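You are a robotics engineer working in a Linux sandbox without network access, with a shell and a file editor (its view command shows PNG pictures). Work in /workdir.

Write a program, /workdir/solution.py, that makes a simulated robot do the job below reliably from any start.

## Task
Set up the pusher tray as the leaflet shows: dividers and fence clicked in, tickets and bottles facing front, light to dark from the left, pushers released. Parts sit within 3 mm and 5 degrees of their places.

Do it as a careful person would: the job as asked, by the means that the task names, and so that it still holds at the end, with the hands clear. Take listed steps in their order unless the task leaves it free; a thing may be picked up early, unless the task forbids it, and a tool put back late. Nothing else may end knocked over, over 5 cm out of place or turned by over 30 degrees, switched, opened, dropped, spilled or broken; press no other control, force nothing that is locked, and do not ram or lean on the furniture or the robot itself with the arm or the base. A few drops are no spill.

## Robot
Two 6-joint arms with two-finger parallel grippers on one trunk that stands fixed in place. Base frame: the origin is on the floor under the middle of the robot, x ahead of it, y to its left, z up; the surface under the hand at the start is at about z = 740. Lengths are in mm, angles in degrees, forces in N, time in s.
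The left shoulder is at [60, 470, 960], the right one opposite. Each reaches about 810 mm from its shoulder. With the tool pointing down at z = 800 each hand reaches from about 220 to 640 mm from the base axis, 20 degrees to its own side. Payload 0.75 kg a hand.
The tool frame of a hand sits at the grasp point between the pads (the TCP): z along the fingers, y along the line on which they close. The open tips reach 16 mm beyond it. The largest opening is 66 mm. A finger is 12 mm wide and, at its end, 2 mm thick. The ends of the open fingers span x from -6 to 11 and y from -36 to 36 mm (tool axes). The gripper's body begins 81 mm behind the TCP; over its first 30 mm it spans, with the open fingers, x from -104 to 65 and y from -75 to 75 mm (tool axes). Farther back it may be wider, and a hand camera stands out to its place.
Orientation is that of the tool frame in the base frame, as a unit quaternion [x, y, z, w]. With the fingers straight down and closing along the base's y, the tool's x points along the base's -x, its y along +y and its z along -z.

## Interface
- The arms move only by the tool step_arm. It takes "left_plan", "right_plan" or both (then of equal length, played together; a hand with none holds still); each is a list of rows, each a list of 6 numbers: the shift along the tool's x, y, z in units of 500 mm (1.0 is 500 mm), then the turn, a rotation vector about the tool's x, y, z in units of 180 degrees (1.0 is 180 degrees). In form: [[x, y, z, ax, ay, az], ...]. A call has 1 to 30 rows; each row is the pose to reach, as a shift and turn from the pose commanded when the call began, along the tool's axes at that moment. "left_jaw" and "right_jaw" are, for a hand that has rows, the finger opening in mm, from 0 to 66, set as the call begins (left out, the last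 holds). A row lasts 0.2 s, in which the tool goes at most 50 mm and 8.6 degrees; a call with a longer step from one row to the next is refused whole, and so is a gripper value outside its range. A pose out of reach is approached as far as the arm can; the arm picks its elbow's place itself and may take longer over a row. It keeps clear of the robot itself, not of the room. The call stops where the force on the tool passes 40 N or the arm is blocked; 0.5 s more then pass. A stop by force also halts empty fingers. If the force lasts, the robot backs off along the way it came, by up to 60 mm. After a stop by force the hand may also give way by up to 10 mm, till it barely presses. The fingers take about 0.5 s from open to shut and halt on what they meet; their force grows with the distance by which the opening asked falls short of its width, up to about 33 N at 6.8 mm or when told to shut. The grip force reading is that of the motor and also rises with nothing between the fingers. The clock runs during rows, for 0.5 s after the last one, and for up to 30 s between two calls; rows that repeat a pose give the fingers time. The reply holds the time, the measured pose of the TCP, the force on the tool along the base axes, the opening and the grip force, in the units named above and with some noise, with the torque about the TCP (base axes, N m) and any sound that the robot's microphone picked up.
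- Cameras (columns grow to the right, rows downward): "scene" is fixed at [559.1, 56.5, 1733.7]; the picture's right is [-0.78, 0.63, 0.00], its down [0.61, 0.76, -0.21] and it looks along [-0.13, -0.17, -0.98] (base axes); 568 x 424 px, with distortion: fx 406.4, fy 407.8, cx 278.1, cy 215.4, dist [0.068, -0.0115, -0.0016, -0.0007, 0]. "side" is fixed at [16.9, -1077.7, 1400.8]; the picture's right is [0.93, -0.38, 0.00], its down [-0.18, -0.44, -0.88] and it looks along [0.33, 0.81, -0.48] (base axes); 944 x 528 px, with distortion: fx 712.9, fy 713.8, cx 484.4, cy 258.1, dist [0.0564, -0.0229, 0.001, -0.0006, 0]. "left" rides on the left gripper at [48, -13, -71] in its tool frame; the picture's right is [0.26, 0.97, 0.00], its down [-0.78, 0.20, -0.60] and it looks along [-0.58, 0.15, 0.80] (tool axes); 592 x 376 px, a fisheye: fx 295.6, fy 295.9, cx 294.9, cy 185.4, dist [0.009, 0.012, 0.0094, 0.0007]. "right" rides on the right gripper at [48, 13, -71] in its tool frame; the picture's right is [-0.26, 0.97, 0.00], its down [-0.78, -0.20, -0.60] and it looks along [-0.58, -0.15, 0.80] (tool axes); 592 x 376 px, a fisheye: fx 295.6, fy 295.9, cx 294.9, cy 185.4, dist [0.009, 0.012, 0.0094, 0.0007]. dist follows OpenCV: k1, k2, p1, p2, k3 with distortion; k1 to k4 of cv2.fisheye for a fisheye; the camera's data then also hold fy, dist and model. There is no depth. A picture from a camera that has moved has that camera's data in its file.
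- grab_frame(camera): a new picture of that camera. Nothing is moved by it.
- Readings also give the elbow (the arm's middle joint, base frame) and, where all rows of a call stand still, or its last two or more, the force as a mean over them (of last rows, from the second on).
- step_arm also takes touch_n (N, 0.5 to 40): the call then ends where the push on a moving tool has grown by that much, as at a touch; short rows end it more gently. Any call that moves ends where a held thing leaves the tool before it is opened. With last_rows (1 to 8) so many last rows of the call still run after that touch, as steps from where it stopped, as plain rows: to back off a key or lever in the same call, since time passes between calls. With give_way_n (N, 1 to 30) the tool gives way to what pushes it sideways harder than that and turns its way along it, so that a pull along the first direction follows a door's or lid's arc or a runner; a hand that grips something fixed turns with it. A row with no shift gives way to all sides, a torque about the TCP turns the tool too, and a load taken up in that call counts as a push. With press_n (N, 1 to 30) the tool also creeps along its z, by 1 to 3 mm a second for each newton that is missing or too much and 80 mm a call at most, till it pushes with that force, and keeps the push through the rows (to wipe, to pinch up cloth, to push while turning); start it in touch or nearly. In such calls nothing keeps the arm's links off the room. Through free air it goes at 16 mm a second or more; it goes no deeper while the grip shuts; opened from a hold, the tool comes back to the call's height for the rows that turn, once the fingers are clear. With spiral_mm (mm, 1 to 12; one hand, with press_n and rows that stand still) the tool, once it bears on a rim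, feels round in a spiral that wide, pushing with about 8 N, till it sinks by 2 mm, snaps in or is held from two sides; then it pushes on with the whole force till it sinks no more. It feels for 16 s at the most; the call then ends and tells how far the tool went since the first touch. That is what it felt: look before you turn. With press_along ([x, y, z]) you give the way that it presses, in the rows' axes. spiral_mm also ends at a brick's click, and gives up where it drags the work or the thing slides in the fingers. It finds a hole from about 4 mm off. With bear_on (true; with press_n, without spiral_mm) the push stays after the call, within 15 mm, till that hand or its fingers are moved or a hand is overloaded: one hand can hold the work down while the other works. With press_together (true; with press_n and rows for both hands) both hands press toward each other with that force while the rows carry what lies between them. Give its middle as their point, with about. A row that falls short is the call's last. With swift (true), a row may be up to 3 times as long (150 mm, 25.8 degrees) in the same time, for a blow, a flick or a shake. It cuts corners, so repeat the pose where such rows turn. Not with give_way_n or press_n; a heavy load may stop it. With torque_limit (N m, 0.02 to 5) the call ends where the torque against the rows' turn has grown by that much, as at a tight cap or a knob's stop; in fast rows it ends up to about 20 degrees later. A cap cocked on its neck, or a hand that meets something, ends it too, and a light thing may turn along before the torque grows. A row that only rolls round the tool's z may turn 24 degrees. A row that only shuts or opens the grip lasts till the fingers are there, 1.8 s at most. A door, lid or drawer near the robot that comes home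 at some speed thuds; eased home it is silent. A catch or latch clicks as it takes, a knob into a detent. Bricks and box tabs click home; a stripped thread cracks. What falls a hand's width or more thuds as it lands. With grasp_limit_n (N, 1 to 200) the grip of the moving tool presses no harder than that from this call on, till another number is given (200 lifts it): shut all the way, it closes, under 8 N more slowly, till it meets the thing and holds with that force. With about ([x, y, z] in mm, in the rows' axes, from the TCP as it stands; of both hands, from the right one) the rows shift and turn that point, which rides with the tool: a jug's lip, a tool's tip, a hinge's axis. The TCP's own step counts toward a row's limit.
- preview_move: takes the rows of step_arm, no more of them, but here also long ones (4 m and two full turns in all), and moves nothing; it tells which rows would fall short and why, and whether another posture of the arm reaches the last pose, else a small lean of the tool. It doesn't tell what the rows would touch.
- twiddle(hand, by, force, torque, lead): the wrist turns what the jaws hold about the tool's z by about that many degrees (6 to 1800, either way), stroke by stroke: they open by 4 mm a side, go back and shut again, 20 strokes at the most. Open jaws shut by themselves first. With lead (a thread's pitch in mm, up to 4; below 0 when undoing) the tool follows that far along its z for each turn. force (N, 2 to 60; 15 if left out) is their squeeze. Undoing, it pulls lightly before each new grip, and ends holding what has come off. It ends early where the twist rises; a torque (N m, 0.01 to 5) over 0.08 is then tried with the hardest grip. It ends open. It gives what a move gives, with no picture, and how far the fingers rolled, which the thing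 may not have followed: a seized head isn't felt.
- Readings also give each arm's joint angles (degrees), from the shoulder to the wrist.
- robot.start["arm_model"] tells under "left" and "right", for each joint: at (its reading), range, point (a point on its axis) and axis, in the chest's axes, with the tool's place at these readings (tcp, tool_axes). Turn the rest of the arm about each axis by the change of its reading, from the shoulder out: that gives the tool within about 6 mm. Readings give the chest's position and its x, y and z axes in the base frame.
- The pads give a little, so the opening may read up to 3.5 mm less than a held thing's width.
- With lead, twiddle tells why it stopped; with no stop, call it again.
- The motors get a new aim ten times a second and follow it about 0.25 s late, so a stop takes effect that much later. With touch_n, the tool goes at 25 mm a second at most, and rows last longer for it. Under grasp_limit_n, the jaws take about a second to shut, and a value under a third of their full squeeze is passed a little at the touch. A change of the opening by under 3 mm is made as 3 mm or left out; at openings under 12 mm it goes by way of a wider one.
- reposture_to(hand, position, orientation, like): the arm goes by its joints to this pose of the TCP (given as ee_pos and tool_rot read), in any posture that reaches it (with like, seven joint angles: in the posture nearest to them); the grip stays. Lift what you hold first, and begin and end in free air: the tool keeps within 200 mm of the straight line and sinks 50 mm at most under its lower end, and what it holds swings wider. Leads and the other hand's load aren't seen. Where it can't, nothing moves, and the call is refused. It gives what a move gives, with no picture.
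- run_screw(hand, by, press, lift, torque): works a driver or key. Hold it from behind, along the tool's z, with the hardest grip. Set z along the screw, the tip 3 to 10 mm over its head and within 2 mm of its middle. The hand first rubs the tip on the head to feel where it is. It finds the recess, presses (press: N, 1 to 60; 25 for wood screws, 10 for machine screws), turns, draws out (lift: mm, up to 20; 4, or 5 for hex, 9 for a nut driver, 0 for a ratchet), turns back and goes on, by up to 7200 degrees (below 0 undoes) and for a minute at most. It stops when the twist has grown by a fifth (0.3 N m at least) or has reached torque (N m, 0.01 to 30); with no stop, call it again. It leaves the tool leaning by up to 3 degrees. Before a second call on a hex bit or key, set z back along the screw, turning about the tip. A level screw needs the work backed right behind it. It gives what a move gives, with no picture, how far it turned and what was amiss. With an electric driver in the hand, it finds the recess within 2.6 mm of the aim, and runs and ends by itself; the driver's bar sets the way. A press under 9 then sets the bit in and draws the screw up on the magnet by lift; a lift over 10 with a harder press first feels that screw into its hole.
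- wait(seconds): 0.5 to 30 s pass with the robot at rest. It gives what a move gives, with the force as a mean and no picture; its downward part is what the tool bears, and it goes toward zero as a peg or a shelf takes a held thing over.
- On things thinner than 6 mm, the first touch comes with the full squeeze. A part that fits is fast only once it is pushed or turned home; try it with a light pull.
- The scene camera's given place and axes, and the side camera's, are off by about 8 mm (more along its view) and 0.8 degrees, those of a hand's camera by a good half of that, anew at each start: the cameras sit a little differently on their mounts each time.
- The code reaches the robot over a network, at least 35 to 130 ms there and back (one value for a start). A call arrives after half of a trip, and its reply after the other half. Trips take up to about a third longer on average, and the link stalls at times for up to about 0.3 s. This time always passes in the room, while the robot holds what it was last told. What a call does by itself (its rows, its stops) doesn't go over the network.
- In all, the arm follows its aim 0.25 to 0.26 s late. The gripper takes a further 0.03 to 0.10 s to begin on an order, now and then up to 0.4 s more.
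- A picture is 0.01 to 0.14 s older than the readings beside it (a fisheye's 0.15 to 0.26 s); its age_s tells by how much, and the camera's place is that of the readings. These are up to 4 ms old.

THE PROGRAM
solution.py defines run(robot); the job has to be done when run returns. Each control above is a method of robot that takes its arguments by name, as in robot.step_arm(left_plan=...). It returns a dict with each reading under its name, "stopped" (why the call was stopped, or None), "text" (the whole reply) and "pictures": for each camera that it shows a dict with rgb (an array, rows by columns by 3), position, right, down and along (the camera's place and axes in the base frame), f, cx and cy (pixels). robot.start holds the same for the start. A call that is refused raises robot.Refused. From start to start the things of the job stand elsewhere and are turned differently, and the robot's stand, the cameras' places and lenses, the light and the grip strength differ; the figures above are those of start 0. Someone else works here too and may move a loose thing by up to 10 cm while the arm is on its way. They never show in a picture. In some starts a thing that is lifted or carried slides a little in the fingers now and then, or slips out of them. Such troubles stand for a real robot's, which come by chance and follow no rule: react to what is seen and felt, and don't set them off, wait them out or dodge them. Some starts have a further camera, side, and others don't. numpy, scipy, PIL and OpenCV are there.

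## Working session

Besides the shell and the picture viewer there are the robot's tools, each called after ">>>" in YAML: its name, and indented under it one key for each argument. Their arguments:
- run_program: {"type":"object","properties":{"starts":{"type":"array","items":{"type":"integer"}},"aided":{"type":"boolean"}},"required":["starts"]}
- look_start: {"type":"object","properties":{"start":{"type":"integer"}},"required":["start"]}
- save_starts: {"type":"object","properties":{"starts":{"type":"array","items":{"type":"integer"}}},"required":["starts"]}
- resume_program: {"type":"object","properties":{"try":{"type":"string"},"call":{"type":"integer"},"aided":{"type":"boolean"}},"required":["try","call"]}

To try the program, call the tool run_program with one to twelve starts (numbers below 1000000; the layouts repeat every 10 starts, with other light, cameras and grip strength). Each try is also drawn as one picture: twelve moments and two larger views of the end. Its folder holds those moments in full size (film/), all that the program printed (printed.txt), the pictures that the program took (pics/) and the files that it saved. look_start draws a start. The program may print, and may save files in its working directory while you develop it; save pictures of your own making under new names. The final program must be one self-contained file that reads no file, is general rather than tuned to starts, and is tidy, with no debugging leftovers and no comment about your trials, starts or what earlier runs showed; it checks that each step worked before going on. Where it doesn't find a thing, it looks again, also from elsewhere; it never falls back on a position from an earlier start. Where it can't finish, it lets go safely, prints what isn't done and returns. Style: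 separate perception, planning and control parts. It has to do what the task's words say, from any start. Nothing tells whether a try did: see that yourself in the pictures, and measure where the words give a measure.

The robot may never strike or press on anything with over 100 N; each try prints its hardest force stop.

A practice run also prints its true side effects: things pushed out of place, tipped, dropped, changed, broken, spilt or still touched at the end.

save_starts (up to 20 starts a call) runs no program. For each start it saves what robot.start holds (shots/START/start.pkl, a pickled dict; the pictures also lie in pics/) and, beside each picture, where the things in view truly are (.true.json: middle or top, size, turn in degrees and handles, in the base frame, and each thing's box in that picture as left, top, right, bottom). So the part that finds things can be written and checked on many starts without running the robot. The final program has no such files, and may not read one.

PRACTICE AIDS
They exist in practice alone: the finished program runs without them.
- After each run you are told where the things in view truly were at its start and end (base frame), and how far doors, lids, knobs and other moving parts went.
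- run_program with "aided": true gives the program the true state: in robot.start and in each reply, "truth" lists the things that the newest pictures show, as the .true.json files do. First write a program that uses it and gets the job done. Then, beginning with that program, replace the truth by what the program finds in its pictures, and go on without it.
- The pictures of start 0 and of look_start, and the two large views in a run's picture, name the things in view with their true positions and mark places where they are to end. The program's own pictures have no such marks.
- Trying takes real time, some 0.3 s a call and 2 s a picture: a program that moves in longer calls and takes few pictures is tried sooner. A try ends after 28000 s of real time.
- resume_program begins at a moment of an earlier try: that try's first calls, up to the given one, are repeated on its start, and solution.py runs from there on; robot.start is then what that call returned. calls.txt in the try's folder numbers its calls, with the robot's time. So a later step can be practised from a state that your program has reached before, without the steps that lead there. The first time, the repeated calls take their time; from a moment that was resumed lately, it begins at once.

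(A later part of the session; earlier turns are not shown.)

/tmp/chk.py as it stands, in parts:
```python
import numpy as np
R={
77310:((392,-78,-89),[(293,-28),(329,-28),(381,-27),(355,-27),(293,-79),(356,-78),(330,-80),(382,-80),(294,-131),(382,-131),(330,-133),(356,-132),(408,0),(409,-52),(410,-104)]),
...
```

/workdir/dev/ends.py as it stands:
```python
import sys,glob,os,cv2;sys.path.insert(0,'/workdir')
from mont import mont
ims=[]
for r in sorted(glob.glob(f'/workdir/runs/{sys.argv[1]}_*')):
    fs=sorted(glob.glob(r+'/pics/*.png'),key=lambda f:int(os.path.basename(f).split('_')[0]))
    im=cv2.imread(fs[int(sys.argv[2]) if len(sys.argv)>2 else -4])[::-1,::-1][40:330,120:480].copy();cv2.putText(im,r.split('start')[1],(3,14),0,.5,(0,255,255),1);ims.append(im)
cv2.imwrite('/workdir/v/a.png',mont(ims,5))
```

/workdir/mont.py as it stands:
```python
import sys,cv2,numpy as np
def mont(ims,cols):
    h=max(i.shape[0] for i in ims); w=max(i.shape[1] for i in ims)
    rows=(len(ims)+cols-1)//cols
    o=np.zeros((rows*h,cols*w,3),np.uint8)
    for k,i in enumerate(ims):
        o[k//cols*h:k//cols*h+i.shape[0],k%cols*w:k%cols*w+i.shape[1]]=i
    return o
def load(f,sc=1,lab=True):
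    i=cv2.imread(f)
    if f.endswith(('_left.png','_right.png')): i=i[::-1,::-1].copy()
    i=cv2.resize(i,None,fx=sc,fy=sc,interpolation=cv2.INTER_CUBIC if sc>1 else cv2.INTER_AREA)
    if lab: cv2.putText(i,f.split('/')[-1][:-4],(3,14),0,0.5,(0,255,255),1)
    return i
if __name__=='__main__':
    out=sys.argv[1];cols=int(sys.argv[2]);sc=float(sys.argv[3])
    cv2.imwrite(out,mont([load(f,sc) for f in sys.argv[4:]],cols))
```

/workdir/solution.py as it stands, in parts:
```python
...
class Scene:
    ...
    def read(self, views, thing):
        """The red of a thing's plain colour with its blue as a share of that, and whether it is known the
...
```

```bash
cd /workdir; python3 - <<'E'
s=open('/tmp/chk.py').read()
R='''R={
2200:((392,-78,-89),[(292,-28),(329,-27),(381,-26),(355,-27),(293,-79),(356,-79),(330,-81),(382,-79),(294,-132),(383,-132),(331,-132),(357,-131),(408,0),(409,-52),(410,-104)]),
2311:((400,-93,-91),[(302,-40),(339,-41),(391,-40),(365,-39),(301,-91),(364,-93),(338,-93),(390,-95),(300,-144),(389,-147),(337,-144),(363,-146),(419,-16),(418,-68),(417,-120)]),
2422:((441,-39,-89),[(341,12),(377,12),(429,14),(403,12),(341,-41),(404,-40),(378,-40),(430,-39),(342,-92),(431,-92),(405,-92),(379,-93),(456,39),(457,-13),(458,-65)]),
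2533:((394,-65,-100),[(306,4),(342,-3),(393,-12),(368,-7),(297,-47),(359,-59),(333,-56),(384,-64),(288,-100),(349,-112),(375,-117),(324,-106),(425,8),(416,-43),(407,-94)]),
2644:((384,-68,-79),[(277,-34),(313,-29),(364,-19),(338,-24),(287,-85),(348,-75),(322,-79),(374,-70),(296,-137),(383,-120),(333,-132),(358,-127),(386,12),(396,-39),(405,-90)]),
2755:((406,-64,-82),[(300,-27),(337,-21),(389,-13),(363,-19),(307,-79),(370,-69),(345,-74),(396,-67),(315,-130),(377,-121),(403,-118),(352,-125),(412,16),(420,-36),(427,-87)]),
2866:((372,-61,-99),[(282,6),(318,1),(369,-8),(343,-5),(273,-46),(335,-56),(310,-52),(361,-61),(266,-96),(353,-111),(302,-104),(328,-108),(400,14),(392,-38),(384,-89)]),
2977:((469,-83,-98),[(378,-18),(414,-24),(466,-29),(440,-26),(371,-69),(433,-78),(407,-75),(459,-82),(363,-121),(452,-133),(426,-129),(400,-127),(497,-9),(490,-60),(475,-163)]),
3088:((447,-39,-95),[(353,22),(389,16),(441,14),(415,16),(348,-29),(411,-36),(384,-35),(437,-36),(343,-81),(432,-91),(406,-87),(380,-86),(471,37),(466,-14),(461,-66)]),
3199:((397,-43,-89),[(297,9),(333,8),(359,9),(385,9),(297,-43),(360,-43),(334,-42),(386,-42),(298,-96),(387,-96),(335,-96),(361,-96),(413,35),(413,-17),(414,-69)]),
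640215:((406,-64,-82),[(301,-26),(337,-21),(389,-14),(363,-17),(308,-78),(370,-70),(345,-73),(396,-66),(315,-130),(378,-122),(403,-118),(352,-126),(412,16),(420,-36),(427,-87)]),
918276:((372,-61,-99),[(282,6),(318,-1),(369,-9),(344,-2),(274,-46),(335,-56),(310,-53),(361,-61),(266,-98),(353,-112),(302,-105),(327,-109),(400,14),(392,-38),(384,-89)]),
}
'''
exec('import numpy as np\n'+R+s[s.index('for s,'):])
E
python3 dev/ends.py 035
cat > /tmp/m.py <<'E'
import glob,sys,cv2,numpy as np
sys.path.insert(0,'/workdir')
from mont import mont
ims=[]
for s in (2533,3199):
    d='runs/035_start%d'%s
    calls=[l.split() for l in open(d+'/calls.txt')]
    g=[int(c[0]) for c in calls if c[3]=='grab_frame']
    pics=sorted((p for p in glob.glob(d+'/pics/*.png') if not p.split('/')[-1].startswith('000')),key=lambda p:int(p.split('/')[-1].split('_')[0]))
    m=dict(zip(g,pics))
    for r in [int(c[0]) for c in calls if c[3]=='reposture_to' and int(c[0])>20]:
        k=np.searchsorted(g,r)
        for w in g[k-2:k+2]:
            im=cv2.resize(cv2.imread(m[w])[::-1,::-1],(400,254),interpolation=cv2.INTER_AREA); cv2.putText(im,'%d:%d'%(s,w),(5,20),0,0.7,(0,255,255),2); ims.append(im)
cv2.imwrite('v/b.png',mont(ims,4))
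E
python3 /tmp/m.py; cmp solution.py runs/035_start2200/solution.py && echo "solution.py is the file that ran"
```

```text
2200 worst 2.0 6
2311 worst 2.2 7
2422 worst 1.4 8
2533 worst 2.6 10
2644 worst 1.8 4
2755 worst 1.8 4
2866 worst 1.8 7
2977 worst 1.3 1
3088 worst 2.3 1
3199 worst 2.2 6
640215 worst 1.9 11
918276 worst 2.5 11
solution.py is the file that ran
```

View /workdir/v/a.png

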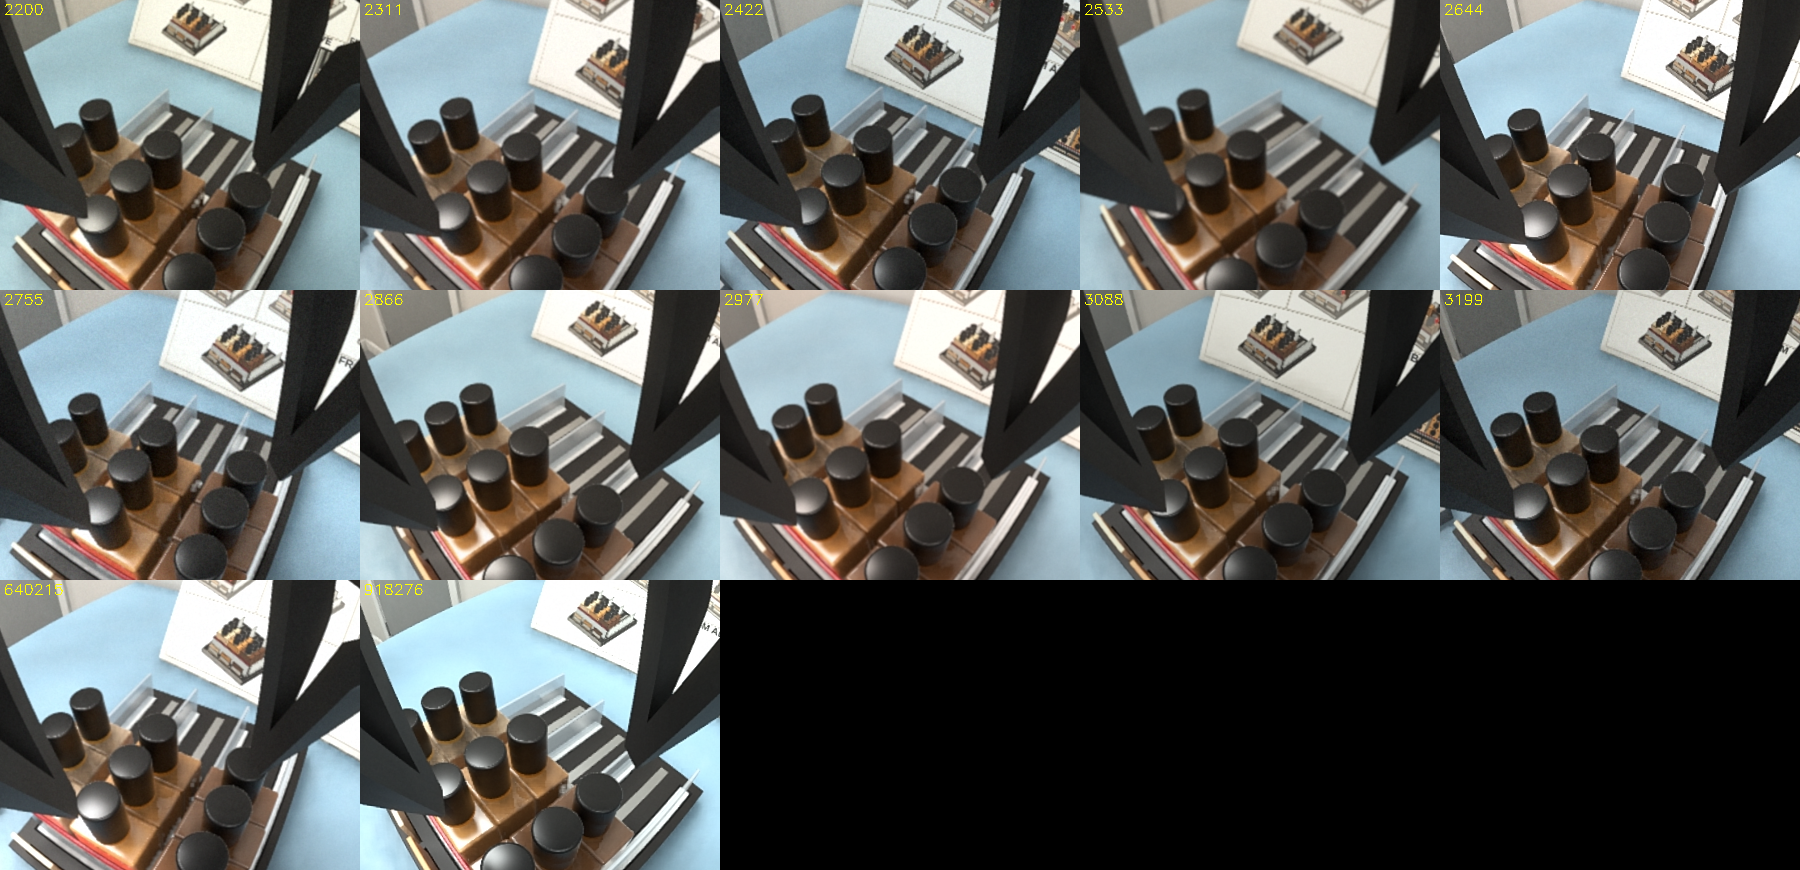

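View /workdir/v/b.png

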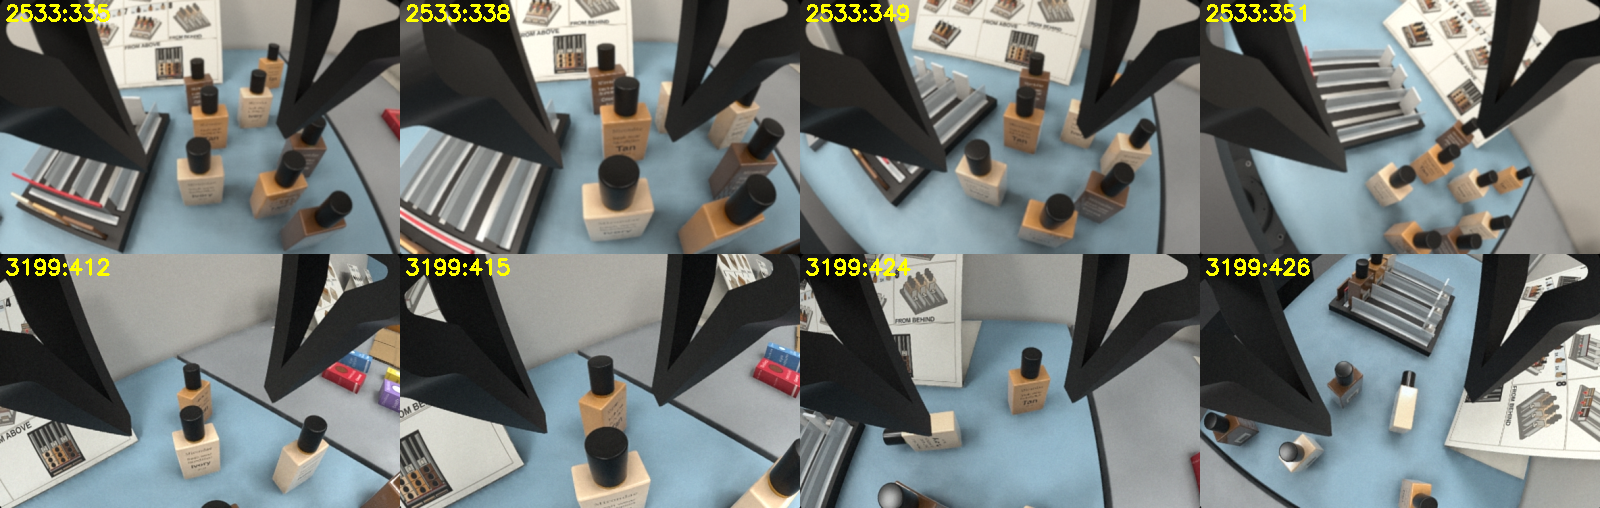

